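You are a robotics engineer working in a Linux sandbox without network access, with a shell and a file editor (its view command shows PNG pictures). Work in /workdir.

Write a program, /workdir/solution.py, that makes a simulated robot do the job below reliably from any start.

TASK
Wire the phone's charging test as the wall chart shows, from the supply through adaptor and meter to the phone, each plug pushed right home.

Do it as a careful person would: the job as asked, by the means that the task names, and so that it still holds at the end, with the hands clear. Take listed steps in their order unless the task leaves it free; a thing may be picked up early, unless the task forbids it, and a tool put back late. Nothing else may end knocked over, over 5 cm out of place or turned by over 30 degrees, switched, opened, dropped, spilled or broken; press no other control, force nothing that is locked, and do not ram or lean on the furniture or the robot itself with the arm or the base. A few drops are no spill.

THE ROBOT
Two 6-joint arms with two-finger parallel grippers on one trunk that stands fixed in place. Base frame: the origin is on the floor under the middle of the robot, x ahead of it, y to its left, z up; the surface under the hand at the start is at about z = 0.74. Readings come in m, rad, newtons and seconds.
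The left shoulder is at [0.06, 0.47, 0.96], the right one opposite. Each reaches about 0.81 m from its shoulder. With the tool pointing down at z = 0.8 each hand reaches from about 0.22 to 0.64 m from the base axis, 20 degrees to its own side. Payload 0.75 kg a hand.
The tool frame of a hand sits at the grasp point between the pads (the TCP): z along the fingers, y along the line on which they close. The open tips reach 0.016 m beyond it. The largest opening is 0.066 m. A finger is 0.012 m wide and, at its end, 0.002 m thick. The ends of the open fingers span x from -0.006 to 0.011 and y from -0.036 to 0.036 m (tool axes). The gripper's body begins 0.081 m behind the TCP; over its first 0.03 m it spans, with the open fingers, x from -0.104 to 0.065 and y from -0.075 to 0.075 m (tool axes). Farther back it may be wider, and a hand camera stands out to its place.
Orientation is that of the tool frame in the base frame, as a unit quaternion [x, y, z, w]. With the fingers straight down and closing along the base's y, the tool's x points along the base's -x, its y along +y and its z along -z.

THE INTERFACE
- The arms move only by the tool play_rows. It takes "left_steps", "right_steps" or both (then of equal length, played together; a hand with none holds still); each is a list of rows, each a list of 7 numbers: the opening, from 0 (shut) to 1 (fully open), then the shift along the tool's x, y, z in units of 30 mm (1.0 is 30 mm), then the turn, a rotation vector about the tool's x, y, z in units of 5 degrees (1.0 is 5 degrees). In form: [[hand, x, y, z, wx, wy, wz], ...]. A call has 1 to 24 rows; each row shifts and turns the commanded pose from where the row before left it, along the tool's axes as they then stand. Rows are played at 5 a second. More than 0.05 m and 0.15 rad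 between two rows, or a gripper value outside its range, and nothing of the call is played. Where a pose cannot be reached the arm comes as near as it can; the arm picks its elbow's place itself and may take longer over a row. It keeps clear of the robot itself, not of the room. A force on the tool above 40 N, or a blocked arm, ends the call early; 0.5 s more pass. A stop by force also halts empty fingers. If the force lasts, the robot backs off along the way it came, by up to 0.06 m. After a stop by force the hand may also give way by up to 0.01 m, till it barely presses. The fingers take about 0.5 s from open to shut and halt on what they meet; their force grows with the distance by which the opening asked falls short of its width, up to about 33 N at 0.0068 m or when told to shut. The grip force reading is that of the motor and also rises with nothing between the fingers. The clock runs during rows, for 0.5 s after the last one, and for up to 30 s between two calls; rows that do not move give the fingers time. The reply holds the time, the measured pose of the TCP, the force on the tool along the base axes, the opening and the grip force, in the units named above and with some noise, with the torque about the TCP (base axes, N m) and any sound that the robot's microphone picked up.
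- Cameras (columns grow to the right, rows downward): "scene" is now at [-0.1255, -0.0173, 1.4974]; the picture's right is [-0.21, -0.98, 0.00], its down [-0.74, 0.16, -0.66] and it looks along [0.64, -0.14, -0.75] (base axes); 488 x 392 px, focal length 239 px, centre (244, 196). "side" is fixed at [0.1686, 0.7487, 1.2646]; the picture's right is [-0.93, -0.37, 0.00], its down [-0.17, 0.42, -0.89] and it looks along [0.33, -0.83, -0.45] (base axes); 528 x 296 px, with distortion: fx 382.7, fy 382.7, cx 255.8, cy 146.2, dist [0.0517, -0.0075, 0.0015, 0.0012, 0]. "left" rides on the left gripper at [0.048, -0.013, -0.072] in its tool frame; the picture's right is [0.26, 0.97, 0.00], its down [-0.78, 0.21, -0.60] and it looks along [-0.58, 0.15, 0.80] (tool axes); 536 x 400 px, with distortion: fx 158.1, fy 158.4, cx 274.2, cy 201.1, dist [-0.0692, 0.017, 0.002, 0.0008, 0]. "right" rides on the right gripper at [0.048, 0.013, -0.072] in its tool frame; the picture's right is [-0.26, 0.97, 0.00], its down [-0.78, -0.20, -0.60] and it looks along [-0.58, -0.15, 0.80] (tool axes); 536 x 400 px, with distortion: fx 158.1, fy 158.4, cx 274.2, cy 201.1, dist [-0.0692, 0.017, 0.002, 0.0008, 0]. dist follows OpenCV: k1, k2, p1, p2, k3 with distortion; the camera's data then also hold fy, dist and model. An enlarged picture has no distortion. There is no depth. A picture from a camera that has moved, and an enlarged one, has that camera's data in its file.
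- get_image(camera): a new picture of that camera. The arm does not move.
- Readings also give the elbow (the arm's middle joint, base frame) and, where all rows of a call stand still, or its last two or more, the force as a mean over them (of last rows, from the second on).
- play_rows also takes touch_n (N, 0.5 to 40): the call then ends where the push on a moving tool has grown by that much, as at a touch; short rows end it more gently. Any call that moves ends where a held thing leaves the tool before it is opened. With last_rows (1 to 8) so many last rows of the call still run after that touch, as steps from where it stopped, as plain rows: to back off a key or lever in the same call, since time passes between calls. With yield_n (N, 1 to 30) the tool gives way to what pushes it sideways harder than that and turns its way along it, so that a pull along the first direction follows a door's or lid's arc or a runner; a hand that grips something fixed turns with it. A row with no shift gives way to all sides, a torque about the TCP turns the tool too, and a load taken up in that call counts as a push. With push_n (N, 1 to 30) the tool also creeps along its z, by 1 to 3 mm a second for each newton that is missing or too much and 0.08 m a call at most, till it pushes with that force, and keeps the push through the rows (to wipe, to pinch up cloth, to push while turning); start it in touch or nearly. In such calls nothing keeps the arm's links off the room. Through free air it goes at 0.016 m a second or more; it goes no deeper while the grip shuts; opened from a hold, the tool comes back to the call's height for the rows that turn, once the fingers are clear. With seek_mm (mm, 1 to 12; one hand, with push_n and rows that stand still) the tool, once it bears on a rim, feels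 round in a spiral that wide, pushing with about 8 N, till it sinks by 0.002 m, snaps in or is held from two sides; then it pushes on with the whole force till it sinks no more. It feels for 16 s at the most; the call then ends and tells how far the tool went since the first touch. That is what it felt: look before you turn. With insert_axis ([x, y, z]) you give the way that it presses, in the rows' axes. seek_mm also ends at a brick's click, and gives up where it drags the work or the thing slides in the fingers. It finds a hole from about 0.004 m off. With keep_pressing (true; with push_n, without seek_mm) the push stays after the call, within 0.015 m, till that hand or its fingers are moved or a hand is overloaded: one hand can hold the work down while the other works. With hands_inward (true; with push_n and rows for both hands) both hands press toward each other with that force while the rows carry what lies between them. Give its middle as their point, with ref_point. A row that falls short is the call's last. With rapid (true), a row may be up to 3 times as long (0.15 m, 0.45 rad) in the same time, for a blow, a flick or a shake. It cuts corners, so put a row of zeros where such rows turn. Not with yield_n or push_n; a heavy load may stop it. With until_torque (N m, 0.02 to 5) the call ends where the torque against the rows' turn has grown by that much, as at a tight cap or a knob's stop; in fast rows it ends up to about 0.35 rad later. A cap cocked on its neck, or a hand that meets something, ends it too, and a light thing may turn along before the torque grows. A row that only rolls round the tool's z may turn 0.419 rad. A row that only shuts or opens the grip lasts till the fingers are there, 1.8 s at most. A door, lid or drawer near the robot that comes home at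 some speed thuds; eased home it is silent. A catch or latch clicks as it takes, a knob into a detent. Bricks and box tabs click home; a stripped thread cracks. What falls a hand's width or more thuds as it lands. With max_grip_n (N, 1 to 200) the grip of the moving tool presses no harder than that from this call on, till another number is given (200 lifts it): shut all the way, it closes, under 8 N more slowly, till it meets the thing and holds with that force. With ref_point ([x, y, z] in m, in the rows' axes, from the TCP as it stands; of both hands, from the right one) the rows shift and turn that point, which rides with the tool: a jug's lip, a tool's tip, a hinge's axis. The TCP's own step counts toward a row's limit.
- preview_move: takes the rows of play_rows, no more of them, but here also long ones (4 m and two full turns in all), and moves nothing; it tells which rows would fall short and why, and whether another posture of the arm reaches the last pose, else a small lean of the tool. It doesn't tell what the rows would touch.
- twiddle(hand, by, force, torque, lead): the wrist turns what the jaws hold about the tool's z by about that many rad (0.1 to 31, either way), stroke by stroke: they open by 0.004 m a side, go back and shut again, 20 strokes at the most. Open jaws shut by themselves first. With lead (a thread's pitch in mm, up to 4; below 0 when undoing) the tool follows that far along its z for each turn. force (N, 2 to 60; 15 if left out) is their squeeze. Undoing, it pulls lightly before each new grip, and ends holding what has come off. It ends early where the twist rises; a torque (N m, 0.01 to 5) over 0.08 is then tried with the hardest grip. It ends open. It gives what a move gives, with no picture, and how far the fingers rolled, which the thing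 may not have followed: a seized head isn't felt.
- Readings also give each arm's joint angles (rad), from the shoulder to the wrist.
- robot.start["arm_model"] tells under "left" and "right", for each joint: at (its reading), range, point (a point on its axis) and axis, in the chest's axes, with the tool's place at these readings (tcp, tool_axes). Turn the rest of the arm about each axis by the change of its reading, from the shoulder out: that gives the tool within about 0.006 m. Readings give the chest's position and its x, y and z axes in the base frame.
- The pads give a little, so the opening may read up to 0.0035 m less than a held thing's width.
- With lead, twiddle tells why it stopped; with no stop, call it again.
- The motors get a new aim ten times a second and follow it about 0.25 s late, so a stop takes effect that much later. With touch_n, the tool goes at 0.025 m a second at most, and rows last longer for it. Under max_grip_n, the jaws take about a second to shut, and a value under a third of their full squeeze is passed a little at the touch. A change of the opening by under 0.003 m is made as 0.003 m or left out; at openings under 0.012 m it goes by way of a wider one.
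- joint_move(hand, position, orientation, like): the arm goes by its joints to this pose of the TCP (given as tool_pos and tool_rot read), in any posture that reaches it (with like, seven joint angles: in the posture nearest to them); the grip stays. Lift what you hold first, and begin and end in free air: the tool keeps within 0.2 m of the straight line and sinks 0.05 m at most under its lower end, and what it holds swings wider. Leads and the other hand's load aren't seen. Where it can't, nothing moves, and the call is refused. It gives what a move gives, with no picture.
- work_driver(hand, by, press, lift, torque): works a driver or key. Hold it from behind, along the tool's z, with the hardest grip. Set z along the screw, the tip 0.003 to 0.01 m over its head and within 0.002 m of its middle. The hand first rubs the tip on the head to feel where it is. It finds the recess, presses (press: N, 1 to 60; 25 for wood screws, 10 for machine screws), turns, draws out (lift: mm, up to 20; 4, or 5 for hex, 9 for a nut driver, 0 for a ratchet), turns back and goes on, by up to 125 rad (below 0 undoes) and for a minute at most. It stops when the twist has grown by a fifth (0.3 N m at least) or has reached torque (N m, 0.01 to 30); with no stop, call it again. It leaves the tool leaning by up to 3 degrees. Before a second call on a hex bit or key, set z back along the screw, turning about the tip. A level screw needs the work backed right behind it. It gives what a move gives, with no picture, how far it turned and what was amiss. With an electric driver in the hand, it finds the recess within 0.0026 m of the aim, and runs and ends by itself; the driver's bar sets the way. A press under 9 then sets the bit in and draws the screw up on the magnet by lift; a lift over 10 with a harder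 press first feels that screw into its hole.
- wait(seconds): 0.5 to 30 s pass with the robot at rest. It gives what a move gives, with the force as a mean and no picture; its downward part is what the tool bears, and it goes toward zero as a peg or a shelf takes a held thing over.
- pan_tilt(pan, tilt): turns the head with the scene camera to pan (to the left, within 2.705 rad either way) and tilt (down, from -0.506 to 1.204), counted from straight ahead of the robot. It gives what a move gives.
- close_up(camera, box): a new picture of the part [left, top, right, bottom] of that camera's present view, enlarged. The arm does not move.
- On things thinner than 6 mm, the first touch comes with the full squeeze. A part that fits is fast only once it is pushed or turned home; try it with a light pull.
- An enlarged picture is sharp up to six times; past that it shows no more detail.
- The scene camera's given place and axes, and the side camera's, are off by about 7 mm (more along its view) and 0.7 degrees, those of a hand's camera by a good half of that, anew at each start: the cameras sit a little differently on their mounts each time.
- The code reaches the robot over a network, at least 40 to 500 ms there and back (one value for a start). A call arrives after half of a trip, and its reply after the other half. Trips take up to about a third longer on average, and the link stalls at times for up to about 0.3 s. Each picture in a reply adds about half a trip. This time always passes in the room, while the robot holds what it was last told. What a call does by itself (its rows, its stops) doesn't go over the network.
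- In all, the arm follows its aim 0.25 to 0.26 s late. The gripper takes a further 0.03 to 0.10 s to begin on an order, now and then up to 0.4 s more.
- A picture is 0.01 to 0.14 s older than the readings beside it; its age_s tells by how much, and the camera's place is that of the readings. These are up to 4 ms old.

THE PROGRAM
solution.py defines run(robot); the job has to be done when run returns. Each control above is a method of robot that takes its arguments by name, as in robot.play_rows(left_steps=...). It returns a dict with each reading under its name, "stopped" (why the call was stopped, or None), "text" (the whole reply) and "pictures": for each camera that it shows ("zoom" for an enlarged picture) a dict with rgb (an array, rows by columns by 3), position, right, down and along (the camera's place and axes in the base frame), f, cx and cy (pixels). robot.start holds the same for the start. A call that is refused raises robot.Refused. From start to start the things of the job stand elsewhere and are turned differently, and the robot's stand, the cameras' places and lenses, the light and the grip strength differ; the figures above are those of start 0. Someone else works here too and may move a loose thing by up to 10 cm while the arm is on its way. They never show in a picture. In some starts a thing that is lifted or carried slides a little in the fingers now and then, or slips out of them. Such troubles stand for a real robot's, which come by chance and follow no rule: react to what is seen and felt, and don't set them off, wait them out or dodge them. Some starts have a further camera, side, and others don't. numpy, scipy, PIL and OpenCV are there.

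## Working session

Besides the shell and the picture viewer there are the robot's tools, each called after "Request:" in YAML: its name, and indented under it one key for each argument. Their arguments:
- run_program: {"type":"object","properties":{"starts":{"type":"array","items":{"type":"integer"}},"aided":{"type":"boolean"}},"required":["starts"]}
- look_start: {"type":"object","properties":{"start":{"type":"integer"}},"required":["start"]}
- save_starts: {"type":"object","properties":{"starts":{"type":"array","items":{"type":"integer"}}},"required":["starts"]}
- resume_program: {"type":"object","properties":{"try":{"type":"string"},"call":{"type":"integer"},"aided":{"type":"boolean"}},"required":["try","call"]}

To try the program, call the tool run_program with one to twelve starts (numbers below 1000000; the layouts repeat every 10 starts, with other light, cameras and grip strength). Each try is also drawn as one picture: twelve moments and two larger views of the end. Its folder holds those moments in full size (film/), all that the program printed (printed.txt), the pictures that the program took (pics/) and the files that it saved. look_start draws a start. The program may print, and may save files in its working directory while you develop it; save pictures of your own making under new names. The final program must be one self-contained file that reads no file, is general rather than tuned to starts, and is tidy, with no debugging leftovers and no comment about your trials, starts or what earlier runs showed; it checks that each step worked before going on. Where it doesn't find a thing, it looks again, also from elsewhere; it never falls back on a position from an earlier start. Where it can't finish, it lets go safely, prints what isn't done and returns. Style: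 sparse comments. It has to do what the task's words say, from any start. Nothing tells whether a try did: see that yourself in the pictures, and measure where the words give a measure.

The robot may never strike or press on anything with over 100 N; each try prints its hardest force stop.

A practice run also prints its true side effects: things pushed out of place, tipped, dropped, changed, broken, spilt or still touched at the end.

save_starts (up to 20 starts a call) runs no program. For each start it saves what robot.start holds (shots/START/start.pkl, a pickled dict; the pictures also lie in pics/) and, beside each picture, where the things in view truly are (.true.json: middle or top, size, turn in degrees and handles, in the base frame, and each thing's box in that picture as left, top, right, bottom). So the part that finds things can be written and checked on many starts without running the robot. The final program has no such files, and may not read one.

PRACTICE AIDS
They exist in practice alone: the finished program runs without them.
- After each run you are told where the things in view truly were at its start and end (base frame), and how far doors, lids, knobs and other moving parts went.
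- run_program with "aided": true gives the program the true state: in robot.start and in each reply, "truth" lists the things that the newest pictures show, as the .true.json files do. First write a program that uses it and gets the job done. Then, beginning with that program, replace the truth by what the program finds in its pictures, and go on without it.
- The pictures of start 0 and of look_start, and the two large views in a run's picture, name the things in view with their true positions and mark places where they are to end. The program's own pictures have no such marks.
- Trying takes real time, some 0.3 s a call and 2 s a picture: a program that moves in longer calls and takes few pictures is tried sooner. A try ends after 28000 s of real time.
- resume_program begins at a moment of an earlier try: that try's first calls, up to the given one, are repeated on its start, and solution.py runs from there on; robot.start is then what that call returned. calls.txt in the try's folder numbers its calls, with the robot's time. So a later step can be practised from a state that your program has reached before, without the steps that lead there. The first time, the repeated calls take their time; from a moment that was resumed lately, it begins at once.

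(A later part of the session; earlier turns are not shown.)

```bash
cd /workdir; cat dev/p3_model.py dev/p4_arm.py
```

```text
# ---------------------------------------------------------------- what the things look like

MAT, RIM, HOLE = (215, 135, 50), (155, 145, 140), (52, 33, 14)
BLUE, YELLOW, WHITE = (42, 64, 112), (158, 120, 9), (192, 182, 172)
RED, BLACK, GREY = (165, 32, 18), (36, 25, 18), (100, 100, 85)
TABLE, SOCKET_HEIGHT = 0.74, 42.4 * MM


def silhouette(low, high, radius, eye, colours, tag="case", gap=4 * MM, ways=(0, 1, 2)):
    """Outline of a box with rounded edges as seen from eye."""
    low, high = np.array(low, float), np.array(high, float)
    lines = []
    for k in ways:
        i, j = (k + 1) % 3, (k + 2) % 3
        for si, sj in ((1, 1), (1, -1), (-1, 1), (-1, -1)):
            core = np.array([high[n] - radius if s > 0 else low[n] + radius for n, s in ((i, si), (j, sj))])
            to_eye = eye[[i, j]] - core
            turn = np.arccos(min(radius / np.linalg.norm(to_eye), 1))
            for angle in np.arctan2(to_eye[1], to_eye[0]) + np.array([turn, -turn]):
                out = np.zeros(3)
                out[[i, j]] = np.cos(angle), np.sin(angle)
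                if out[i] * si >= 0 and out[j] * sj >= 0:
                    a, b = np.zeros((2, 3))
                    a[[i, j]] = b[[i, j]] = core + radius * out[[i, j]]
                    inset = radius if len(ways) > 1 else 0
                    a[k], b[k] = low[k] + inset, high[k] - inset
                    lines.append(line(a, b, out, colours, tag=tag, gap=gap))
    return sum(lines[1:], lines[0])


def slot(centre, wide, high, face, tag):
    return frame_of(centre, wide, high, (HOLE, RIM, face), 0.6 * MM, tag, gap=0.8 * MM)


def jack(centre, radius, ring, face, tag, inner=2.75 * MM):
    return (circle(centre, inner, (HOLE, RIM, ring), 0.6 * MM, tag, 16)
            + circle(centre, radius, (ring, RIM, face) if face is BLUE else (ring, face), 0.6 * MM * (face is BLUE), tag))


class Solid:
    """A convex body that hides what lies behind it."""

    def __init__(self, corners):
        self.corners = np.asarray(corners)
        self.planes = np.unique(np.round(ConvexHull(self.corners).equations, 6), axis=0)

    def hides(self, points, eye, margin=0.4 * MM):
        here = points @ self.planes[:, :3].T + self.planes[:, 3] - margin
        there = self.planes[:, :3] @ eye + self.planes[:, 3] - margin
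        cut = here / np.where(np.abs(here - there) > 1e-9, here - there, 1e-9)
        enter = np.where(here > 0, np.where(there > 0, 2, cut), 0).max(1)
        return enter < np.where((here <= 0) & (there > 0), cut, 1).min(1)


class Tube(Solid):
    """A bar along x. Each end is (x, width, height, corner radius) in mm."""

    def __init__(self, back, front, flats=3):
        quarter = np.r_[np.zeros(flats), np.linspace(0, np.pi / 2, 7), np.full(flats, np.pi / 2)]
        reach_z = np.minimum((np.arange(len(quarter)) + 0.5) / (flats + 0.5), 1)
        reach_y = reach_z[::-1]

        def around(y, z):
            return np.stack([np.zeros(4 * len(y)), np.r_[y, -y[::-1], -y, y[::-1]], np.r_[z, z[::-1], -z, -z[::-1]]], 1)

        self.out = around(np.cos(quarter), np.sin(quarter))
        self.back, self.front = (MM * (x * X + around(reach_y * (w / 2 - r), reach_z * (h / 2 - r)) + r * self.out)
                                 for x, w, h, r in (back, front))
        self.run = np.cross(X, self.out)
        self.normal = unit(np.cross(self.run, self.front - self.back))
        self.corners = np.vstack([self.back, self.front])
        sides = np.c_[self.normal, -np.sum(self.normal * self.back, 1)]
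        self.planes = np.vstack([sides, [-1, 0, 0, back[0] * MM], [1, 0, 0, -front[0] * MM]])
        self.spaced = np.linalg.norm(self.back - np.roll(self.back, 1, 0), axis=1) > 1e-5

    def outline(self, eye, colours, tag, ends=(True, True), count=16):
        facing = np.sum(self.normal * (eye - self.back), 1)
        parts = []
        for i in np.flatnonzero(facing * np.roll(facing, 1) < 0):
            share = facing[i] / (facing[i] - facing[i - 1])
            a, b, out = (v[i] + share * (v[i - 1] - v[i]) for v in (self.back, self.front, self.normal))
            parts.append(edges(a + np.outer(np.linspace(0.06, 0.94, count), b - a), unit(b - a), out, colours, tag=tag))
        for ring, way, wanted in ((self.back, -X, ends[0]), (self.front, X, ends[1])):
            open_end = way @ (eye - ring[0]) > 0
            across = self.normal if open_end else np.tile(way, (len(ring), 1))
            rim = self.spaced & wanted & ((facing > 0) != open_end)
            crease = self.spaced & wanted & open_end & (facing > 0)
            parts.append(edges(ring[rim], self.run[rim], across[rim], colours, tag=tag))
            parts.append(edges(ring[crease], self.run[crease], across[crease], tag="crease"))
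        return sum(parts[1:], parts[0])


class Thing:
    def stretch(self, part, size):
        return 0


class Box(Thing):
    """A device. Its frame stands on the table under the middle of its front, x pointing into it."""

    def __init__(self, name, size, radius, colour, foot, sockets, marks=()):
        self.name, self.radius, self.colour, self.foot = name, radius * MM, colour, foot
        self.low, self.high = MM * np.array([0, -size[1] / 2, 1]), MM * np.array([size[0], size[1] / 2, size[2]])
        self.sockets = {label: np.array([0, y * MM, SOCKET_HEIGHT]) for label, (y, _) in sockets.items()}
        marks = [draw(self.sockets[label], colour, label) for label, (_, draw) in sockets.items()] + list(marks)
        self.marks = sum(marks[1:], marks[0])
        self.size_doubt = np.zeros((0, 0))

    def edges(self, T):
        case = silhouette(self.low, self.high, self.radius, inv(T)[:3, 3], (self.colour, MAT), gap=3 * MM)
        low, high = case.at[:, 2] < 5 * MM, case.at[:, 2] > self.high[2] - self.radius
        foot, top = case[low], case[high]
        return (case[~low & ~high] + edges(foot.at, foot.along, foot.across, (self.colour, self.foot), tag="foot")
                + edges(top.at, top.along, top.across, tag="top") + self.marks)


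class Phone(Thing):
    """The phone on its stand, in a frame like a Box's. Its width, its length and the stand's width are fitted."""

    name, FRAME, GLASS = "phone", (80, 80, 105), (38, 38, 38)

    def __init__(self):
        self.low, self.high = MM * np.array([0, -48, 0]), MM * np.array([160, 48, 50])
        self.sockets = {"IN": SOCKET_HEIGHT * Z}
        self.width, self.length, self.stand = 74 * MM, 158 * MM, 60.5 * MM
        self.size_doubt = MM * np.array([[2, 0, 0], [0, 3, 0], [2, 0, 0.7]])

    def edges(self, T):
        eye = inv(T)[:3, 3]
        upright = pose((0.5 * MM + self.length / 2) * X, np.array([Z, Y, -X]).T)
        plan = self.width / MM, self.length / MM, 9.0
        slab, slab_eye = Tube((38.2, *plan), (46.0, *plan), 6), carry(inv(upright), eye)
        case = slab.outline(slab_eye, None, "case", count=4)
        case = case[case.tag == "case"].moved(upright)
        stand = silhouette((14.9 * MM, -self.stand / 2, 0.3 * MM), (0.12, self.stand / 2, 0.036), 1.2 * MM, eye,
                           ((38, 32, 36), (80, 42, 14)), "stand", 1.5 * MM)
        stand = stand[(stand.at[:, 0] < 0.019) & ~slab.hides(carry(inv(upright), stand.at), slab_eye, 2 * MM)]
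        glass = line(MM * np.array([0.9, -24, 46.4]), MM * np.array([0.9, 24, 46.4]), X,
                     (self.FRAME, RIM, self.GLASS), 0.6 * MM, "glass")
        return (case[np.abs(case.at[:, 0] - 0.073) > 0.033] + stand + glass
                + narrow_slot(self.sockets["IN"], self.FRAME, "IN"))

    def stretch(self, part, size):
        x, y = part.at[:, 0], part.at[:, 1]
        case, stand = part.tag == "case", part.tag == "stand"
        return (np.outer(np.clip(y / 0.025, -1, 1) * (case * size[0] + stand * size[2]) / 2, Y)
                + np.outer(case * (x > 0.1) * size[1], X))


def wide_slot(centre, face, tag):
    return slot(centre, 13.8 * MM, 6.25 * MM, face, tag)


def narrow_slot(centre, face, tag):
    return slot(centre, 10.15 * MM, 4.2 * MM, face, tag)


def make_devices():
    def jack_of(ring, radius):
        return lambda centre, face, tag: jack(centre, radius * MM, ring, face, tag)

    knobs = [circle(MM * np.array([0, y, 78.4]), 11.27 * MM, (BLACK, WHITE), tag="knob") for y in (-28, 28)]
    volts = frame_of(122.2 * MM * Z, 103.4 * MM, 45.2 * MM, (BLACK, WHITE), 0, "display", 2 * MM, 4 * MM)
    reading = frame_of(70.3 * MM * Z, 68.2 * MM, 20.8 * MM, (GREY, BLACK, YELLOW), MM, "display", 2 * MM)
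    return [Box("supply", (200, 126.2, 155), 4.3, WHITE, (60, 34, 12),
                {"-": (25, jack_of(BLACK, 8.13)), "+": (-25, jack_of(RED, 8.13))}, knobs + [volts]),
            Box("adaptor", (89.2, 159, 76.8), 4.6, BLUE, (90, 52, 18),
                {"-": (51.8, jack_of(BLACK, 8.63)), "+": (5, jack_of(RED, 8.63)), "OUT": (-49.8, wide_slot)}),
            Box("meter", (68.4, 114.2, 95.9), 4.85, YELLOW, (60, 34, 12),
                {"IN": (29.7, narrow_slot), "OUT": (-29.7, wide_slot)}, [reading]),
            Phone()]


class Plug(Thing):
    """Its frame lies in the middle of the body's front, x along the pin."""

    def __init__(self, kind, width, height, length, pin):
        self.kind, self.width, self.height, self.length = kind, width * MM, height * MM, length * MM
        self.pin = pin[0] * MM
        self.body = Tube((-length, width, height, 2.7), (0, width, height, 2.7))
        self.sleeve = Tube((-length - 9.5, 4.6, 4.6, 2.3), (-length, 6.8, 6.8, 3.4))
        self.cord = Tube((-length - 35, 16, 16, 8), (-length - 9, 4, 4, 2))
        self.metal = Tube((0, *pin[1:]), pin)
        self.screen = None

    def edges(self, T):
        eye = inv(T)[:3, 3]
        body = self.body.outline(eye, None, "body", count=20)
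        sleeve = self.sleeve.outline(eye, None, "sleeve", (False, False), 10)
        whole = (body[~self.sleeve.hides(body.at, eye) & ~self.cord.hides(body.at, eye)]
                 + sleeve[~self.body.hides(sleeve.at, eye)])
        return whole[~self.screen(carry(T, whole.at))] if self.screen else whole


TEST = Plug("test", 11, 11, 28, (16, 4, 4, 2))
WIDE = Plug("wide", 17, 9, 24, (9, 12, 4.5, 0.3))
NARROW = Plug("narrow", 12.7, 8.2, 23, (7, 8.6, 2.8, 0.3))


class Fingers(Thing):
    """The finger tips in the tool's frame."""

    TIP = np.array([[8.7, 0, 16.9], [8.7, 1.8, 16.9], [-1.2, 0, 16.5], [-1.2, 1.8, 16.5]])
    ROOT = np.array([[15.9, 3.6, -20], [15.9, 18.5, -20], [-14.1, 3.6, -20], [-14.1, 18.5, -20]])
    KNUCKLE = np.array([[x, y, z] for x, y, z in ((17, 8, -24), (19, 30, -22), (20, 40, -30), (22, 42, -55), (22, 6, -55),
                                                  (-22, 6, -55), (-22, 42, -55), (-18, 40, -28))])

    def __init__(self, opening):
        def both(points):
            return [(MM * points + opening / 2 * Y) * (1, side, 1) for side in (1, -1)]

        self.corners = both(np.vstack([self.TIP, self.ROOT]))
        self.bodies = both(np.vstack([self.TIP, self.TIP + 1.6 * (self.ROOT - self.TIP)])) + both(self.KNUCKLE)

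    def edges(self, T):
        eye, parts, colours = inv(T)[:3, 3], [], ((50, 35, 28), MAT)
        for side, (back_in, back_out, front_in, _, _, root_out, root_in, _) in zip((1, -1), self.corners):
            parts.append(line(back_out, (back_out + 3 * root_out) / 4, side * Y, colours, gap=MM))
            parts.append(line(back_in, back_out, Z, colours, gap=0.5 * MM))
            if side * (eye[1] - back_in[1]) < 6 * MM:
                parts += [line(back_in, front_in, Z, colours, gap=MM), line(front_in, root_in, -X, colours, gap=MM)]
        return sum(parts[1:], parts[0])


# ---------------------------------------------------------------- the arms

class Setback(Exception):
    """A step has not worked."""


def tool_axes(pitch, yaw=0.0):
    """Fingers down, then leaning forward by pitch and turned by yaw."""
    return rot(yaw * Z) @ rot(-pitch * Y) @ np.diag([-1.0, 1.0, -1.0])


def shifted(T, shift):
    return pose(T[:3, 3] + shift, T[:3, :3])


class Arm:
    """Moves in joint space and allows for the sag and the friction of each joint."""

    JOINTS = [0, 1, 3, 4, 5, 6]
    FRICTION = np.array([3.5, 14, 7, 5, 5, 5]) / 1000
    STIFFNESS = np.array([80, 240, 280, 45, 70, 30.0])
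    FULL = 0.066

    def __init__(self, robot, side):
        self.robot, self.side, self.sign = robot, side, 1 if side == "left" else -1
        model, chest = robot.start["arm_model"][side], np.array(robot.start["chest position"])
        self.zero, self.limits = np.array(model["at"])[self.JOINTS], np.array(model["range"])[self.JOINTS]
        self.points, self.axes = np.array(model["point"])[self.JOINTS] + chest, unit(np.array(model["axis"])[self.JOINTS])
        self.tool = pose(model["tcp"] + chest, Rotation.from_matrix(np.array(model["tool_axes"]).T).as_matrix())
        self.sag = np.array([0, -16, -5, 0, 0, 0]) / 1000
        self.q = self.aim = np.array(robot.start[side + "_joint angles"])[self.JOINTS]
        self.command, self.way = self.forward(self.q)[0], np.zeros(6)
        self.opening = self.gap = robot.start[side + "_opening"]
        self.rest = self.solve(pose((0.25, 0.55 * self.sign, 1.1), tool_axes(0)), (-0.4, -0.5, 2, 0, 1.6, -0.4))
        self.snapped = False

    def forward(self, q):
        """Tool pose and Jacobian."""
        R, p, points, axes = np.eye(3), np.zeros(3), [], []
        for turn, axis, point in zip(rot(self.axes * (q - self.zero)[:, None]), self.axes, self.points):
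            points.append(R @ point + p)
            axes.append(R @ axis)
            R, p = R @ turn, p + R @ (point - turn @ point)
        T = pose(p, R) @ self.tool
        return T, np.vstack([np.cross(axes, T[:3, 3] - points).T, np.transpose(axes)])

    def solve(self, goal, q, strict=True):
        """Joint angles near q for a tool pose; None if it is out of reach."""
        q = np.array(q, float)
        for _ in range(60):
            T, J = self.forward(q)
            miss = np.r_[goal[:3, 3] - T[:3, 3], rotvec(goal @ inv(T))]
            if np.abs(miss).max() < 2e-6:
                return q
            step = np.linalg.solve(J.T @ J + 1e-6 * np.eye(6), J.T @ miss)
            q = np.clip(q + step * min(1, 0.4 / np.abs(step).max()), *(self.limits + (0.03, -0.03)).T)
        return None if strict and np.abs(miss).max() > 5e-4 else q

    def postures(self, goal):
        """The joint angles for a tool pose with the wrist bent either way."""
        wrist = goal[:3, 3] - 0.2 * goal[:3, 2] - self.points[1]
        if np.linalg.norm(wrist) > 0.602:
            return []
        turn = -self.sign * np.arctan2(wrist[1], wrist[0])
        for seed in ((turn, 0.5, 1.7, 0, 1, 0), (turn, 0.5, 1.7, 0, -0.5, 0), (turn, 0.5, 1.7, 0, 1, 2),
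                     (turn, 0.5, 1.7, 0, 1, -2)):
            q = self.solve(goal, seed)
            if q is not None:
                other = q.copy()
                other[[3, 5]] -= np.pi * np.where(q[[3, 5]] > 0, 1, -1)
                other[4] = -q[4]
                return [k for k in (q, self.solve(goal, other)) if k is not None]
        return []

    @property
    def pose(self):
        return self.forward(self.q)[0]

    def take(self, reply, expected=None):
        """Takes in the readings; False after a stop. The encoders are coarse: within a step, `expected` is believed."""
        q = np.array(reply[self.side + "_joint angles"])[self.JOINTS]
        if reply["stopped"]:
            axes = Rotation.from_quat(reply[self.side + "_tool_rot"]).as_matrix()
            self.command, self.way, expected = pose(reply[self.side + "_tool_pos"], axes), np.zeros(6), None
        self.q = q if expected is None else np.clip(expected, q - 0.0011, q + 0.0011)
        self.aim = self.solve(self.command, self.q, strict=False)
        self.gap = reply[self.side + "_opening"]
        self.force = np.array(reply[self.side + "_wrist_force"])  #dbg
        self.snapped |= any("heard" in line and "snap" in line for line in reply["text"].splitlines())
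        record(self, reply, q, expected)  #dbg
        return not reply["stopped"]

    def jump(self, q):
        """The robot's own joint move, which also makes the commanded pose known again."""
        goal = self.forward(q)[0]
        try:
            reply = self.robot.joint_move(hand=self.side, position=goal[:3, 3].tolist(), like=np.insert(q, 2, 0).tolist(),
                                          orientation=Rotation.from_matrix(goal[:3, :3]).as_quat().tolist())
        except self.robot.Refused as refusal:
            raise Setback("the %s arm finds no way (%s)" % (self.side, refusal))
        self.command, self.way = goal, np.zeros(6)
        if not self.take(reply):
            raise Setback("the %s arm met something" % self.side)

    def play(self, aims, expected=None):
        """Sends joint aims as rows. Returns whether they ran through."""
        poses, last = [], self.aim
        for aim in aims:
            step = step_of(inv(self.forward(last)[0]) @ self.forward(aim)[0])
            count = int(max(np.linalg.norm(step[:3]) / 0.04, np.linalg.norm(step[3:]) / 0.12)) + 1
            poses += [self.forward(last + (aim - last) * (k + 1) / count)[0] for k in range(count)]
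            last = aim
        for first in range(0, len(poses), 24):
            rows, command = [], self.command
            for T in poses[first:first + 24]:
                step = step_of(inv(command) @ T)
                rows.append([min(self.opening / self.FULL, 1.0), *(step[:3] / 0.03).tolist(), *(step[3:] / (5 * DEG)).tolist()])
                command = T
            try:
                reply = self.robot.play_rows(**{self.side + "_steps": rows})
            except self.robot.Refused as refusal:
                self.command = self.forward(self.aim)[0]
                raise Setback("a move of the %s arm is refused (%s)" % (self.side, refusal))
            self.command = command
            if not self.take(reply, expected):
                return False
        return True

    def follow(self, postures, pace=0.025):
        """Goes through the postures, `pace` m a row, and eases into the last."""
        aims, q, way = [], self.q, self.way
        for number, goal in enumerate(postures, 1):
            change = goal - q
            way = np.where(np.abs(change) > 0.0003, np.sign(change), way)
            length = np.linalg.norm(self.forward(goal)[0][:3, 3] - self.forward(q)[0][:3, 3])
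            count = int(max(length / pace, np.abs(change).max() / (5 * pace))) + 1
            shares = np.arange(1, count + 1) / count
            if number == len(postures) and length > 3 * MM:
                shares = np.sin(np.pi / 2 * np.arange(1, count + 3) / (count + 2.6)) / np.sin(np.pi / 2 * (count + 2) / (count + 2.6))
            aims += [q + change * share + self.sag + way * self.FRICTION for share in shares]
            q = goal
        if not self.play(aims, q):
            raise Setback("the %s hand met something" % self.side)
        self.way = way
        if np.abs(self.q - q).max() < 0.1:
            self.sag = np.clip(self.aim - self.q - way * self.FRICTION, -0.08, 0.08)

    def posture_for(self, goal, near=None):
        q = self.solve(goal, self.q if near is None else near)
        if q is None:
            raise Setback("out of the %s hand's reach" % self.side)
        return q

    def line(self, *goals):
        """Postures along straight lines through the goals."""
        postures, T, q = [], self.pose, self.q
        for goal in goals:
            shift, turn = goal[:3, 3] - T[:3, 3], rotvec(goal @ inv(T))
            count = int(np.linalg.norm(shift) / 0.03) + 1
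            for share in np.arange(1, count + 1) / count:
                q = self.posture_for(pose(T[:3, 3] + share * shift, rot(share * turn) @ T[:3, :3]), q)
                postures.append(q)
            T = goal
        return postures

    def sweep(self, q, *places):
        """Postures that take the tool by way of these places to posture q, the wrist's joints turning evenly."""
        corners = np.array([self.pose[:3, 3], *places, self.forward(q)[0][:3, 3]])
        along = np.r_[0, np.cumsum(np.linalg.norm(np.diff(corners, axis=0), axis=1) + 1e-6)]
        count = int(max(along[-1] / 0.03, np.abs(q - self.q).max() / 0.15)) + 1
        postures = []
        for share in np.arange(1, count + 1) / count:
            place = [np.interp(share * along[-1], along, column) for column in corners.T]
            posture = self.q + (q - self.q) * share
            for _ in range(8):
                T, J = self.forward(posture)
                posture[:3] += np.linalg.solve(J[:3, :3].T @ J[:3, :3] + 1e-4 * np.eye(3), J[:3, :3].T @ (place - T[:3, 3]))
            postures.append(posture)
        return postures

    def go(self, *goals, pace=0.02):
        self.follow(self.line(*goals), pace)

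    def arrive(self, goal, direction, pace=0.006):
        """Reaches goal with every joint last moving as it does when the tool goes on in this direction."""
        q = self.posture_for(goal)
        rate = np.linalg.solve(self.forward(q)[1], np.r_[direction, 0, 0, 0])
        way = np.sign(rate)
        if np.all(way * (q - self.q) > np.where(way == self.way, 0, 2 * self.FRICTION)):
            self.follow([q], pace)
        else:
            self.follow([q - way * np.maximum(np.abs(rate) * 8 * MM, 1.5 * self.FRICTION), q], pace)

    def pressing(self, goal, force, point, way):
        """The joint aims with which the tool, at goal, presses with a force (base axes) at a point of the tool."""
        q = self.posture_for(goal)
        torques = self.forward(q)[1].T @ np.r_[force, np.cross(goal[:3, :3] @ point, force)]
        return q + self.sag + way * self.FRICTION + torques / self.STIFFNESS

    def ease_to(self, *aims, rows=3):
        stops = [self.aim, *aims]
        return self.play([a + (b - a) * (k + 1) / rows for a, b in zip(stops, aims) for k in range(rows)])

    def relax(self):
        self.ease_to(self.q + self.sag)
        self.way = np.zeros(6)

    def grip(self, opening):
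        self.opening = opening
        self.play([self.aim] * 4, self.q)
```

```bash
cd /workdir; cat dev/p5_see.py dev/p6_hand.py
```

```text
# ---------------------------------------------------------------- looking

PAINTS = {"mat": [MAT, (115, 66, 22), (62, 35, 12)], "black": [(45, 44, 40), (30, 25, 20)],
          "red": [(176, 48, 36), (100, 24, 16)], "white": [(215, 215, 215), (135, 130, 125)],
          "green": [(50, 140, 70), (34, 100, 56), (16, 50, 22)], "blue": [(55, 100, 180), BLUE],
          "yellow": [(220, 185, 30), YELLOW], "bench": [(67, 120, 92)]}
HUES = np.array([[0.2, 0.2, 0.2], [1, -1, 0], [0, 1, -1]], np.float32)


def paint_share(view, paint):
    """For each pixel, how surely it has this colour; the mat sets the white balance."""
    hues, mat = view.tone @ HUES.T, tone(MAT) @ HUES.T
    on_mat = np.all(np.abs(hues - mat) < (0.6, 0.22, 0.4), -1)
    if on_mat.mean() > 0.03:
        hues = hues + (mat - np.percentile(hues[on_mat], 50, axis=0)).astype(np.float32)
    near = {name: sum(np.exp(-np.sum((hues - tone(shade) @ HUES.T) ** 2, -1) / 0.1) for shade in shades)
            for name, shades in PAINTS.items()}
    return near[paint] / (sum(near.values()) + 1e-3) * (view.hidden == 0)


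class Camera:
    def __init__(self, robot, name, arm=None):
        self.robot, self.name, self.arm = robot, name, arm
        self.wide = View(robot.start["pictures"][name])
        self.mount = inv(arm.pose) @ self.wide.pose if arm else self.wide.pose

    @property
    def pose(self):
        return self.arm.pose @ self.mount if self.arm else self.mount

    def zoom(self, point, half):
        """An enlarged view round a point; `half` is the tangent of half its width."""
        size = self.wide.size
        extent = np.minimum(half * self.wide.f[0] * size / size[0], size / 2)
        middle = np.clip(self.wide.pixels(carry(inv(self.pose), point)), extent, size - extent)
        reply = self.robot.close_up(camera=self.name, box=np.r_[middle - extent, middle + extent].tolist())
        view = View(reply["pictures"]["zoom"])
        view.pose = self.pose
        return view

    def hide_fingers(self, view):
        for body in Fingers(self.arm.gap).bodies:
            view.hide(carry(inv(self.mount), body), 0.006)
        return view


def plug_stencil(plug, yaw, cell):
    """Weights that sum to about 1.3 over a plug seen from above and to far less over a cord or a patch."""
    grid = np.arange(-24, 25) * cell
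    x, y = np.moveaxis(np.stack(np.meshgrid(grid, grid, indexing="ij"), -1) @ rot(yaw * Z)[:2, :2], -1, 0)
    ahead, aside = np.abs(x) - plug.length / 2, np.abs(y) - plug.width / 2
    outside = np.maximum(ahead, aside)
    zones = ((1, outside < 0),
             (-1, (outside > 5 * MM) & (outside < 10 * MM) & ((x > -plug.length / 2) | (np.abs(y) > 7 * MM))),
             (0.3, (x < 0) & (ahead > 3 * MM) & (ahead < 13 * MM) & (np.abs(y) < 2.3 * MM)),
             (-0.3, (x > 0) & (ahead > 5 * MM) & (ahead < 13 * MM) & (np.abs(y) < 3 * MM)))
    return sum(weight * zone / zone.sum() for weight, zone in zones).astype(np.float32)


def plug_guesses(view, colour, plug, middle, reach, allowed, count=4):
    """Poses on the table, within reach of middle, at which something of the plug's colour and shape lies."""
    cell, height = 1.4 * MM, TABLE + plug.height / 2
    grid = np.arange(-reach - 0.03, reach + 0.03, cell)
    places = np.stack(np.meshgrid(middle[0] + grid, middle[1] + grid, [height], indexing="ij"), -1)[:, :, 0]
    uv = view.pixels(carry(inv(view.pose), places))
    share = (sample(paint_share(view, colour), uv) * view.sees(uv, 1)).astype(np.float32)
    yaws = np.arange(-180, 180, 12) * DEG
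    scores = np.array([cv2.filter2D(share, -1, plug_stencil(plug, yaw, cell)) for yaw in yaws])
    best = scores.max(0) * allowed(places)
    peaks = np.argwhere((best >= cv2.dilate(best, np.ones((15, 15), np.uint8))) & (best > 0.5))
    guesses = []
    for i, j in sorted(peaks, key=lambda k: -best[tuple(k)])[:count]:
        centre = pose(places[i, j], rot(yaws[scores[:, i, j].argmax()] * Z))
        guesses.append((best[i, j], centre @ pose(plug.length / 2 * X)))
    return guesses


def find_device(view, device, guess, doubt, tries=5, reaches=(6, 4, 3, 2, 1.5)):
    return search([view], device, inv(view.pose) @ guess, block_diag(doubt, device.size_doubt), tries, reaches)


def heading(T):
    return np.arctan2(T[1, 0], T[0, 0])


def levelled(T, height):
    return pose((T[0, 3], T[1, 3], height), rot(heading(T) * Z))


# ---------------------------------------------------------------- a hand with its camera

PAD = MM * np.array([3.7, 0, 15.5])
GRIP_POINT = pose(-11 * MM * X)


def hold(pitch, flip=0.0):
    """Where a plug lies in the tool's frame when it is taken with the fingers at this pitch."""
    axes = tool_axes(pitch, flip)
    return inv(GRIP_POINT @ pose(-axes @ PAD, axes))


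class Hand(Arm):
    """Poses here are as the joints read them, which is up to some centimetres and degrees off the truth.
    So every aim is taken from the hand's own camera."""

    def __init__(self, robot, side):
        super().__init__(robot, side)
        self.camera = Camera(robot, side, self)
        self.off_place, self.off_axes = np.zeros(3), np.eye(3)
        self.plug = self.held = self.nominal = self.device = self.label = self.place = None

    def reading(self, tool):
        """What the joints are expected to read when the tool truly has this pose."""
        return pose(tool[:3, 3] + self.off_place, self.off_axes @ tool[:3, :3])

    def calibrate(self):
        """Finds how the camera sits on the hand from where it sees the finger tips."""
        camera = self.camera
        for place in ((0.33, 0.16), (0.30, 0.22), (0.34, 0.10), (0.28, 0.14)):
            self.jump(self.solve(pose((place[0], self.sign * place[1], 0.93), tool_axes(0)), (0.8, 0.4, 1.4, 0, 1.3, 0.8)))
            self.grip(0.04)
            view = camera.zoom(carry(self.pose, PAD), 0.45)
            fit = search([view], Fingers(self.gap), inv(camera.mount), spread(4, 0.4, camera.mount), 8, COARSE)
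            sketch("fingers", view, fit, fit.state)  #dbg
            if fit.support()[0] > 0.5:
                camera.mount = inv(fit.pose)
                break
        self.jump(self.rest)

    # ---- picking up

    def pick(self, colour, plug, lying, held, posture):
        camera, middle = self.camera, pose(-plug.length / 2 * X)
        self.plug, self.opening = plug, plug.width + 0.016
        grasp = self.reading(lying @ inv(held))
        lying = grasp @ held
        hover = self.posture_for(shifted(grasp @ held @ pose(-0.012 * X) @ inv(held), 0.06 * Z), posture)
        self.jump(np.r_[self.rest[:3], hover[3:]])
        self.follow(self.sweep(hover, self.forward(hover)[0][:3, 3] + (-0.04, 0, 0.14)), 0.035)

        view = camera.hide_fingers(camera.zoom(lying[:3, 3], 0.6))
        fits = []
        for _, guess in plug_guesses(view, colour, plug, lying[:3, 3], 0.035, lambda places: True, 2):
            along_view = np.r_[9 * MM * unit(carry(inv(guess), view.pose[:3, 3])), 0, 0, 0]
            doubt = np.c_[spread((3, 3, 2), (4, 4, 8), middle), along_view]
            fits.append(search([view], plug, inv(view.pose) @ guess, doubt, 3, COARSE))
        fit = max(fits, key=lambda fit: fit.score, default=None)
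        sketch("hover", view, fit, fit and ((view.pose @ fit.pose)[:3, 3] - lying[:3, 3]) / MM, fit and rotvec(view.pose @ fit.pose @ inv(lying)) / DEG)  #dbg
        if fit is None or fit.support()[0] < 0.5 or np.linalg.norm(rotvec(view.pose @ fit.pose @ inv(lying))) > 25 * DEG:
            raise Setback("the plug is not where it was")
        lying = view.pose @ fit.pose
        self.go(lying @ pose((-0.004, 0, 0.032)) @ inv(held))
        for _ in range(4):
            self.arrive(lying @ pose(0.015 * Z) @ inv(held), -Z, 0.015)
            view = camera.hide_fingers(camera.zoom(carry(lying, -0.015 * X), 0.42))
            fit = search([view], plug, inv(view.pose) @ lying, spread(2.5, 2.5, middle), 4, COARSE)
            lying = view.pose @ fit.pose
            off = step_of(inv(lying) @ self.pose @ held)
            sketch("pregrasp", view, fit, off[:3] / MM, off[3:] / DEG)  #dbg
            if fit.support()[0] < 0.5:
                raise Setback("the plug is not where it was")
            if np.abs(off[:2]).max() < 3 * MM and np.abs(off[3:]).max() < 5 * DEG:
                break
        self.go(lying @ pose(-0.5 * MM * Z) @ inv(held), pace=0.006)
        self.grip(0)
        note("gap", self.gap / MM, self.force)  #dbg
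        if abs(self.gap + 1.1 * MM - plug.width) > 1.5 * MM:
            raise Setback("the fingers did not close on the plug")
        self.held = self.nominal = held
        self.go(shifted(self.pose, (-0.005, 0, 0.03)), pace=0.01)
        self.see_held(camera.zoom(carry(self.pose, PAD), 0.4), True)

    def see_held(self, view, fresh=False):
        """Finds how the plug lies in the fingers."""
        plug, mount = self.plug, self.camera.mount
        if self.gap < plug.width - 3 * MM:
            self.held = None
            raise Setback("the plug has slipped out")
        fingers = [Solid(body) for body in Fingers(self.gap).bodies[:2]]
        plug.screen = lambda points: np.any([body.hides(carry(mount, points), mount[:3, 3]) for body in fingers], 0)
        start, fits = inv(mount) @ self.held, []
        if not fresh:
            doubt = spread((0.7, 0.2, 0.4), (0.5, 2, 0.5), GRIP_POINT)
            fits = [Fit([view], plug, start, doubt, reaches) for reaches in ((1.5, 1.2, 1.2), (6, 4, 2, 1.2))]
        if fresh or max(fit.support()[0] for fit in fits) < 0.72:
            fits.append(search([view], plug, start, spread((3, 0.5, 2), (1.5, 7, 2), GRIP_POINT), 5, COARSE))
        plug.screen = None
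        fit = max(fits, key=lambda fit: fit.score)
        change = step_of(inv(self.held) @ mount @ fit.pose)  #dbg
        sketch("held", view, fit, change[:3] / MM, change[3:] / DEG)  #dbg
        if fit.support()[0] < 0.5:
            raise Setback("the plug does not lie well in the fingers")
        self.held = mount @ fit.pose

    # ---- plugging in

    @property
    def socket(self):
        return self.place @ pose(self.device.sockets[self.label])

    def tool_for(self, depth, aside=(0, 0), socket=None):
        """The tool's pose with the pin's tip so deep in the socket."""
        socket = self.socket if socket is None else socket
        return socket @ pose((depth - self.plug.pin, *aside)) @ inv(self.held)

    def look(self, mm=1.2, deg=0.3):
        """Finds plug and device in one picture. Gives the shift and turn of the pin's tip from the socket's mouth."""
        camera, plug, far = self.camera, self.plug, mm > 4
        view = camera.zoom(carry(self.socket, 0.01 * Z), 0.75) if far else camera.zoom(carry(self.pose, PAD + 0.01 * X), 0.55)
        self.see_held(view)
        camera.hide_fingers(view)
        for part in (plug.body, plug.sleeve, plug.cord, plug.metal):
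            view.hide(carry(inv(camera.mount) @ self.held, part.corners), 0.004)
        doubt = spread(mm, deg, pose(self.device.sockets[self.label]))
        fit = find_device(view, self.device, self.place, doubt, 8 if far else 3, COARSE if far else COARSE[1:])
        before = self.socket  #dbg
        self.place = view.pose @ fit.pose
        change = step_of(inv(before) @ self.socket)  #dbg
        sketch("device", view, fit, change[:3] / MM, change[3:] / DEG, fit.support(self.label), fit.size / MM)  #dbg
        if fit.support()[0] < 0.3:
            raise Setback("the %s is not seen from the hand" % self.device.name)
        off = step_of(inv(self.socket) @ self.pose @ self.held @ pose(plug.pin * X))
        note("OFF", off[:3] / MM, off[3:] / DEG, self.force)  #dbg
        return off

    def bring(self, device, label, posture):
        """Carries the plug to a place before the socket."""
        self.device, self.label, self.place = device, label, device.pose
        tool = self.tool_for(-0.04, (0, 0.07))
        self.place = self.reading(tool) @ inv(tool) @ device.pose
        goal = self.posture_for(self.reading(tool), posture)
        self.follow(self.sweep(goal, self.pose[:3, 3] + (-0.008, 0, 0.045)), 0.02)
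        self.look(12, 3)
        self.go(self.tool_for(-0.035))
        self.arrive(self.tool_for(-0.018), self.socket[:3, 0])
        self.look(3, 1.5)
        truly = device.pose @ inv(self.place) @ self.pose
        self.off_place, self.off_axes = self.pose[:3, 3] - truly[:3, 3], self.pose[:3, :3] @ truly[:3, :3].T

    def tap(self, socket, depth, newtons):
        """Draws back, then goes straight to this depth and presses. Gives the way that each joint was going."""
        goal = self.tool_for(depth, socket=socket)
        start, end = self.posture_for(self.tool_for(min(depth, 0) - 6 * MM, socket=socket)), self.posture_for(goal)
        way = np.sign(end - start)
        back, ahead = self.sag - way * self.FRICTION, self.sag + way * self.FRICTION
        run_up = way * np.maximum(0.4 * np.abs(end - start), self.FRICTION)
        aims = [(self.aim + start + back) / 2, start + back, start - run_up + back, start - run_up + back,
                start - run_up / 2 + ahead, start + ahead]
        aims += [start + (end - start) * share + ahead for share in (0.25, 0.5, 0.7, 0.85, 0.95, 1)]
        if newtons:
            aims += [self.pressing(goal, newtons * share * socket[:3, 0], self.held[:3, 3], way) for share in (0.3, 0.7, 1)]
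        if not self.play(aims, None if newtons else end):
            raise Setback("the %s hand met something" % self.side)
        return way

    def push_home(self, way, off):
        """Pushes along the pin, harder step by step, until the plug snaps in."""
        for newtons in (7, 10, 13, 16, 19, 21, 23, 25, 27):
            goal = self.tool_for(min(off[0] + 3 * MM, self.plug.pin + MM))
            through = self.ease_to(self.pressing(goal, newtons * self.socket[:3, 0], self.held[:3, 3], way))
            note("PUSH", newtons)  #dbg
            off = self.look()
            astray = np.abs(off[1:3]).max() > 2.5 * MM or (newtons >= 10 and off[0] < 3 * MM)
            if self.snapped or astray or not through:
                break
        self.relax()
        return self.snapped and off[0] > self.plug.pin - 3 * MM

    def plug_in(self):
        """The pin's tip sticks where it lands and the joints scatter by more than the socket's play,
        so the plug is tapped against the socket, with an aim that averages the misses, until it enters."""
        aimed, touching, self.snapped = self.socket, False, False
        for count in range(1, 31):
            depth = 2 * MM if touching else -3.5 * MM
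            commanded = self.tool_for(depth, socket=aimed)
            way = self.tap(aimed, depth, 5 * touching)
            note("TAP", touching)  #dbg
            off = self.look(1.2, 0.3 if touching else 0.5)
            miss = step_of(inv(aimed) @ commanded @ inv(self.pose) @ self.socket)
            if touching:
                sight = unit(carry(inv(self.socket), self.camera.pose[:3, 3]))
                landed = off[:3] - sight * np.clip(off[0] - 0.3 * MM, -MM, 2.5 * MM) / sight[0]
                entered = off[0] > 1.8 * MM and np.abs(off[1:3]).max() < 1.8 * MM
                note("LANDED", landed / MM)  #dbg
                if (entered or np.abs(landed[1:]).max() < 0.6 * MM) and self.push_home(way, off):
                    return
                miss[:3] = max(-landed[0], 0) - 0.1 * MM, *(miss[1:3] + off[1:3] - landed[1:])
            aimed = aimed @ nudge(miss * max(1 / count, 0.4))
            touching = touching or (count > 1 and np.abs(off[1:3]).max() < 2.5 * MM)
            if abs(step_of(inv(self.nominal) @ self.held)[4]) > 12 * DEG:
                raise Setback("the plug has turned in the fingers")
        raise Setback("the plug does not go in")

    def let_go(self):
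        self.held = None
        self.grip(self.gap + 0.012)
        self.go(self.pose @ pose((-0.005, 0, -0.03)))
        self.park()

    def park(self):
        rest = np.r_[self.rest[:3], self.q[3:]]
        self.follow(self.sweep(rest, self.pose[:3, 3] + (-0.04, 0, 0.13)), 0.035)
```

```bash
cd /workdir; cat dev/p7_job.py dev/p8* dev/p9_dbg.py dev/sum.py dev/show.sh dev/dbg.py
```

```text
# ---------------------------------------------------------------- the job

WIRING = [("black", TEST, "supply", "-"), ("black", TEST, "adaptor", "-"),
          ("red", TEST, "supply", "+"), ("red", TEST, "adaptor", "+"),
          ("white", WIDE, "adaptor", "OUT"), ("white", NARROW, "meter", "IN"),
          ("green", WIDE, "meter", "OUT"), ("green", NARROW, "phone", "IN")]
DECK_FRONT, DECK_TOP = 0.18, 0.83
HAND = np.array([(x, y, z) for x in np.linspace(-0.104, 0.065, 12) for y in np.linspace(-0.075, 0.075, 9)
                 for z in (-0.081, -0.111)] + [(0.05, y, z) for y in (-0.04, 0.04) for z in (-0.06, -0.15, -0.2)])


class Job:
    def __init__(self, robot):
        self.robot = robot
        self.hands = [Hand(robot, "left"), Hand(robot, "right")]
        self.scene = Camera(robot, "scene")
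        self.devices = {device.name: device for device in make_devices()}
        self.plugged = []

    # ---- getting ready

    def aim_head(self, pan, tilt):
        self.robot.pan_tilt(pan=pan, tilt=tilt)
        view = View(self.robot.get_image(camera="scene")["pictures"]["scene"])
        self.scene.mount = view.pose
        return view

    def survey(self):
        wide = self.aim_head(0.0, 0.8)
        grid = np.stack(np.meshgrid(np.arange(0.3, 0.8, 0.004), np.arange(-0.6, 0.6, 0.004), [TABLE + 0.05], indexing="ij"), -1)[:, :, 0]
        uv = wide.pixels(carry(inv(wide.pose), grid))
        middles = []
        for paint, size in (("blue", (30, 38)), ("yellow", (28, 28))):
            share = cv2.blur(sample(paint_share(wide, paint), uv), size[::-1])
            middles.append(grid[share > 0.97 * share.max()].mean(0))
        row = pose((middles[0][0], middles[0][1], TABLE)) @ pose(-0.035 * X)
        doubt = spread((20, 12, 0), (0, 0, 4))
        for name, aside in (("adaptor", 0), ("meter", -0.194), ("supply", 0.19), ("phone", -0.358)):
            device, guess = self.devices[name], row @ pose(aside * Y)
            view = self.scene.zoom(carry(guess, (0.04, 0, 0.05)), 0.19)
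            loose = np.hstack([doubt, spread((4, 4, 6), 0.5, inv(guess) @ view.pose) * (name == "adaptor")])
            fit = find_device(view, device, guess, loose, 8, (10, 8, 6, 4, 3, 2, 1.5))
            sketch(name, view, fit, (view.pose @ fit.pose)[:3, 3], guess[:3, 3], fit.size)  #dbg
            if fit.support()[0] < 0.3:
                raise Setback("the %s is not found" % name)
            device.pose = levelled(view.pose @ fit.pose, TABLE)
            if name == "adaptor":
                self.scene.mount = device.pose @ inv(fit.pose)
                row, doubt = device.pose, spread((6, 8, 1), (0.2, 0.2, 1))
            if name == "phone":
                device.width, device.length, device.stand = np.array([device.width, device.length, device.stand]) + fit.size
                device.size_doubt = np.diag([0.4, 1, 0.4]) * MM

    # ---- finding a plug on the table

    def on_open_table(self, places):
        """Leaves out the devices and what stands behind them."""
        free = places[..., 0] > DECK_FRONT + 0.03
        for device in self.devices.values():
            local = carry(inv(device.pose), places)
            free &= (local[..., 0] < (0.005 if device.name == "phone" else -0.004)) | (np.abs(local[..., 1]) > device.high[1] + 0.05)
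            free &= local[..., 0] < 0.06
        eye = self.scene.pose[:3, 3]
        raised = places + (eye - places) * (TABLE + SOCKET_HEIGHT - places[..., 2:]) / (eye[2] - places[..., 2:])
        for _, _, name, label in self.plugged:
            local = carry(inv(self.socket(name, label)), raised)
            free &= (local[..., 0] < -0.045) | (np.abs(local[..., 1]) > 0.012)
        return free

    def socket(self, name, label):
        return self.devices[name].pose @ pose(self.devices[name].sockets[label])

    def spot(self, colour, plug, socket):
        """Looks for a loose plug with the head camera."""
        kinds = [TEST] if plug is TEST else [WIDE, NARROW]
        middle = np.array([0.36, socket[1, 3], TABLE])
        view = self.scene.zoom(middle, 0.36)
        rough = plug_guesses(view, colour, kinds[-1], middle, 0.36, self.on_open_table)
        note("rough", [(round(s, 2), G[:2, 3]) for s, G in rough])  #dbg
        found = []
        for _, near in rough[:2]:
            view = self.scene.zoom(near[:3, 3], 0.17)
            for score, guess in plug_guesses(view, colour, kinds[-1], near[:3, 3], 0.02, self.on_open_table, 1):
                fits = [Fit([view], kind, inv(view.pose) @ guess, spread((3, 3, 1), (3, 3, 8), pose(-kind.length / 2 * X)), (5, 3, 2, 1.5))
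                        for kind in kinds]
                best = int(np.argmax([fit.support()[0] for fit in fits]))
                sketch("spot", view, fits[best], round(score, 2), [round(f.support()[0], 2) for f in fits], kinds[best].kind, (view.pose @ fits[best].pose)[:3, 3], heading(view.pose @ fits[best].pose) / DEG)  #dbg
                if kinds[best] is plug and fits[best].support()[0] > 0.45 and score > 0.75:
                    found.append(levelled(view.pose @ fits[best].pose, TABLE + plug.height / 2))
        if not found:
            raise Setback("the %s %s plug is not found" % (colour, plug.kind))
        return max(found, key=lambda T: T[1, 3])

    # ---- planning

    def clearance(self, T):
        points = carry(T, np.vstack([HAND] + Fingers(0.03).bodies))
        gaps = [np.maximum(points[:, 0] - DECK_FRONT, points[:, 2] - DECK_TOP).min()]
        for device in self.devices.values():
            local = carry(inv(device.pose), points)
            gaps.append(np.maximum(device.low - local, local - device.high).max(1).min())
        return min(gaps)

    @staticmethod
    def strain(arm, q):
        """Grows near the stretched arm, the straight wrist and the joints' limits."""
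        margin = np.minimum(q - arm.limits[:, 0], arm.limits[:, 1] - q)[[1, 3, 4, 5]]
        return 4 * max(0, 1.1 - q[2]) ** 2 + 20 * max(0, 0.4 - abs(q[4])) ** 2 + 5 * np.sum(np.maximum(0, 0.6 - margin) ** 2)

    def plan(self, lying, socket):
        plans = []
        for arm in self.hands:
            for pitch in (40, 45, 35, 50, 30, 25):
                held = hold(pitch * DEG)
                grasp, home = lying @ inv(held), socket @ inv(held)
                if self.clearance(grasp) < 5 * MM or self.clearance(home) < 3 * MM:
                    continue
                for first in arm.postures(arm.reading(grasp)):
                    for last in arm.postures(arm.reading(shifted(home, 0.012 * X))):
                        if first[4] * last[4] < 0:
                            continue
                        cost = (abs(pitch - 40) / 40 + 0.5 * self.strain(arm, first) + self.strain(arm, last)
                                + 0.15 * abs(first[3] - last[3]) + 0.03 * abs(last[3]))
                        plans.append((cost, arm, held, first, last))
        if not plans:
            raise Setback("no way to take the plug")
        return min(plans, key=lambda plan: plan[0])[1:]

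    def connect(self, colour, plug, name, label):
        socket = self.socket(name, label)
        lying = self.spot(colour, plug, socket)
        hand, held, first, last = self.plan(lying, socket)
        note("plan", hand.side, np.arcsin(held[2, 0]) / DEG, first, last)  #dbg
        try:
            hand.pick(colour, plug, lying, held, first)
            hand.bring(self.devices[name], label, last)
            hand.plug_in()
            self.plugged.append((colour, plug, name, label))
        finally:
            hand.let_go()


def run(robot):
    robot = watch(robot)  #dbg
    job = Job(robot)
    for hand in job.hands:
        hand.jump(hand.rest)
    job.survey()
    for hand in job.hands:
        hand.calibrate()
    for step in WIRING:
        note("=====", step[0], step[1].kind, *step[2:])  #dbg
        for attempt in range(2):
            try:
                job.connect(*step)
                break
            except Setback as setback:
                note("SETBACK", setback)  #dbg
                print(setback)


import pickle as _pk, time as _time, os as _os
np.set_printoptions(precision=2, suppress=True, linewidth=200)
_S = dict(n=0, k=0, log=open("log.txt", "w") if _os.path.basename(_os.getcwd()) != "workdir" else open("/tmp/log.txt", "w"), clock=0, calls=[])


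def _fmt(x):
    if isinstance(x, (float, np.floating)):
        return "%.3g" % x
    if isinstance(x, np.ndarray) and x.dtype.kind == "f":
        big = np.abs(x).max() if x.size else 0
        return "[" + " ".join(("%.1f" if big > 3.5 else "%.2f" if big > 0.8 else "%.3f") % v for v in x.ravel()) + "]"
    if isinstance(x, (tuple, list)):
        return "(" + " ".join(_fmt(v) for v in x) + ")"
    return str(x)


def note(*a):
    print("[%d]" % _S["n"], *[_fmt(x) for x in a], file=_S["log"], flush=True)


def record(arm, reply, q, expected):
    _S["calls"].append(dict(n=_S["n"], side=arm.side, aim=arm.aim, q=q, expected=expected, way=arm.way, sag=arm.sag, command=arm.command, stopped=reply["stopped"],
                            **{k: np.array(reply[arm.side + "_" + k]) for k in ("wrist_force", "wrist_torque", "tool_pos", "tool_rot", "opening")}))
    _pk.dump(_S["calls"], open("moves.pkl", "wb"))


def sketch(name, view, fit, *a):
    _S["k"] += 1
    note("#%d" % _S["k"], name, fit and fit.support(), *a)
    im = (255 * (view.rgb[..., ::-1] / 255.0) ** 0.75).astype(np.uint8)
    im = np.ascontiguousarray(np.where(view.hidden[..., None] > 0, (im * 0.85 + np.array([30, 0, 20])).astype(np.uint8), im))
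    if fit:
        for u, g in zip(np.vstack([v.pixels(at) for v, at in fit.drawn] + [np.zeros((0, 2))]), fit.agreement):
            if np.abs(u).max() < 3000:
                cv2.circle(im, (int(u[0] * 8), int(u[1] * 8)), 6, (255, 255, 0) if g > 0.35 else (255, 0, 255), -1, cv2.LINE_AA, 3)
    cv2.imwrite("s%03d_%s.jpg" % (_S["k"], name), im, [cv2.IMWRITE_JPEG_QUALITY, 88])


class watch:
    def __init__(self, robot):
        self._r, self.start, self.Refused = robot, robot.start, robot.Refused

    def __getattr__(self, name):
        def call(**kw):
            r = getattr(self._r, name)(**kw)
            _S["n"] += 1
            _S["clock"] = r.get("clock", _S["clock"])
            extra = [l for l in r["text"].split("\n") if l and not l.startswith(("left", "right", "chest", "head", "clock", "stops so far"))]
            if extra and name in ("play_rows", "joint_move", "wait"):
                note("TEXT", extra)
            return r
        return call
import sys,re,glob
for d in sys.argv[1:]:
    print('##',d)
    cur=None
    for l in list(open(d+'/log.txt'))+['[0] ===== end']:
        n=re.match(r'\[(\d+)\]',l); 
        if not n: continue
        n=int(n.group(1)); t=l.split(' ',1)[1].strip()
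        if t.startswith('====='):
            if cur: print(' ',cur['h'],'|',re.sub(r'(?<=[.gl]) (?=[.gl])|(?<=[0-9l]) \.','',' '.join(cur['e'])))
            cur=dict(h='%3d %s'%(n,t[6:]),e=[])
        elif cur is None: continue
        elif t.startswith('plan'): cur['e'].append(t.split()[1][0].upper()+t.split()[2])
        elif ' pregrasp' in t: cur['e'].append('g')
        elif t.startswith('OFF'): cur['e'].append('.')
        elif t.startswith('TAP True'): cur['e'].append('l')
        elif t.startswith('PUSH'): cur['e'].append('p'+t.split()[1])
        elif t.startswith('TEXT'): cur['e'].append('SNAP' if 'snap' in t else '<%d %s>'%(n,t[6:60]))
        elif t.startswith(('SETBACK','NOTE')): cur['e'].append('[%d %s]'%(n,t))
        if cur: cur['e']=[x for x in cur['e']]
#!/bin/bash
awk -v a=$2 -v b=$3 '{n=substr($1,2)+0} n>=a&&n<=b' runs/$1/log.txt | grep -E "${4:-OFF|PUSH|plan|gap}" | cut -c1-${5:-150}
import sys,json,glob,pickle,os,time
sys.path.insert(0,'/workdir/dev')
import numpy as np, cv2
np.set_printoptions(precision=4, suppress=True, linewidth=170)
from mont import mont
def parts(*names):
    g={}
    src=''.join(open(f).read() for n in names for f in sorted(glob.glob(f'/workdir/dev/p{n}_*.py')))
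    open('/tmp/sol.py','w').write(src)
    exec(compile(src,'/tmp/sol.py','exec'),g)
    return {k:v for k,v in g.items() if not k.startswith('__')}
def load(f):
    p=json.load(open(f.replace('.png','.json')))
    p['rgb']=cv2.imread(f)[...,::-1].copy(); return p
def draw(view,fit=None,k=2,pts=None,gain=1.0,label=None,hid=False):
    im=np.clip(255*(view.rgb[...,::-1]/255.0)**(1/gain),0,255).astype(np.uint8)
    if hid: im=np.where(view.hidden[...,None]>0,(im*0.7+np.array([50,0,50])).astype(np.uint8),im)
    im=cv2.resize(im,None,fx=k,fy=k,interpolation=cv2.INTER_CUBIC)
    def dot(u,c): cv2.circle(im,(int(((u[0]+.5)*k-.5)*8),int(((u[1]+.5)*k-.5)*8)),8,c,-1,cv2.LINE_AA,3)
    for ft in ([] if fit is None else fit if isinstance(fit,list) else [fit]):
        i=0
        for v,at in ft.drawn:
            if v is view:
                for u,a in zip(v.pixels(at),ft.agreement[i:i+len(at)]): dot(u,(255,255,0) if a>0.35 else (255,0,255))
            i+=len(at)
    if pts is not None:
        for u in pts:
            if np.all(np.abs(u)<5000): dot(u,(0,255,0))
    if label: cv2.putText(im,label,(3,16*k),0,0.5*k,(255,255,255),k)
    return im
def zoomfile(run,call):
    calls=[int(l.split()[0]) for l in open(run+'/calls.txt') if 'close_up' in l]
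    return sorted(glob.glob(run+'/pics/*_zoom.png'))[calls.index(call)]cat: 'dev/p8*': No such file or directory
```

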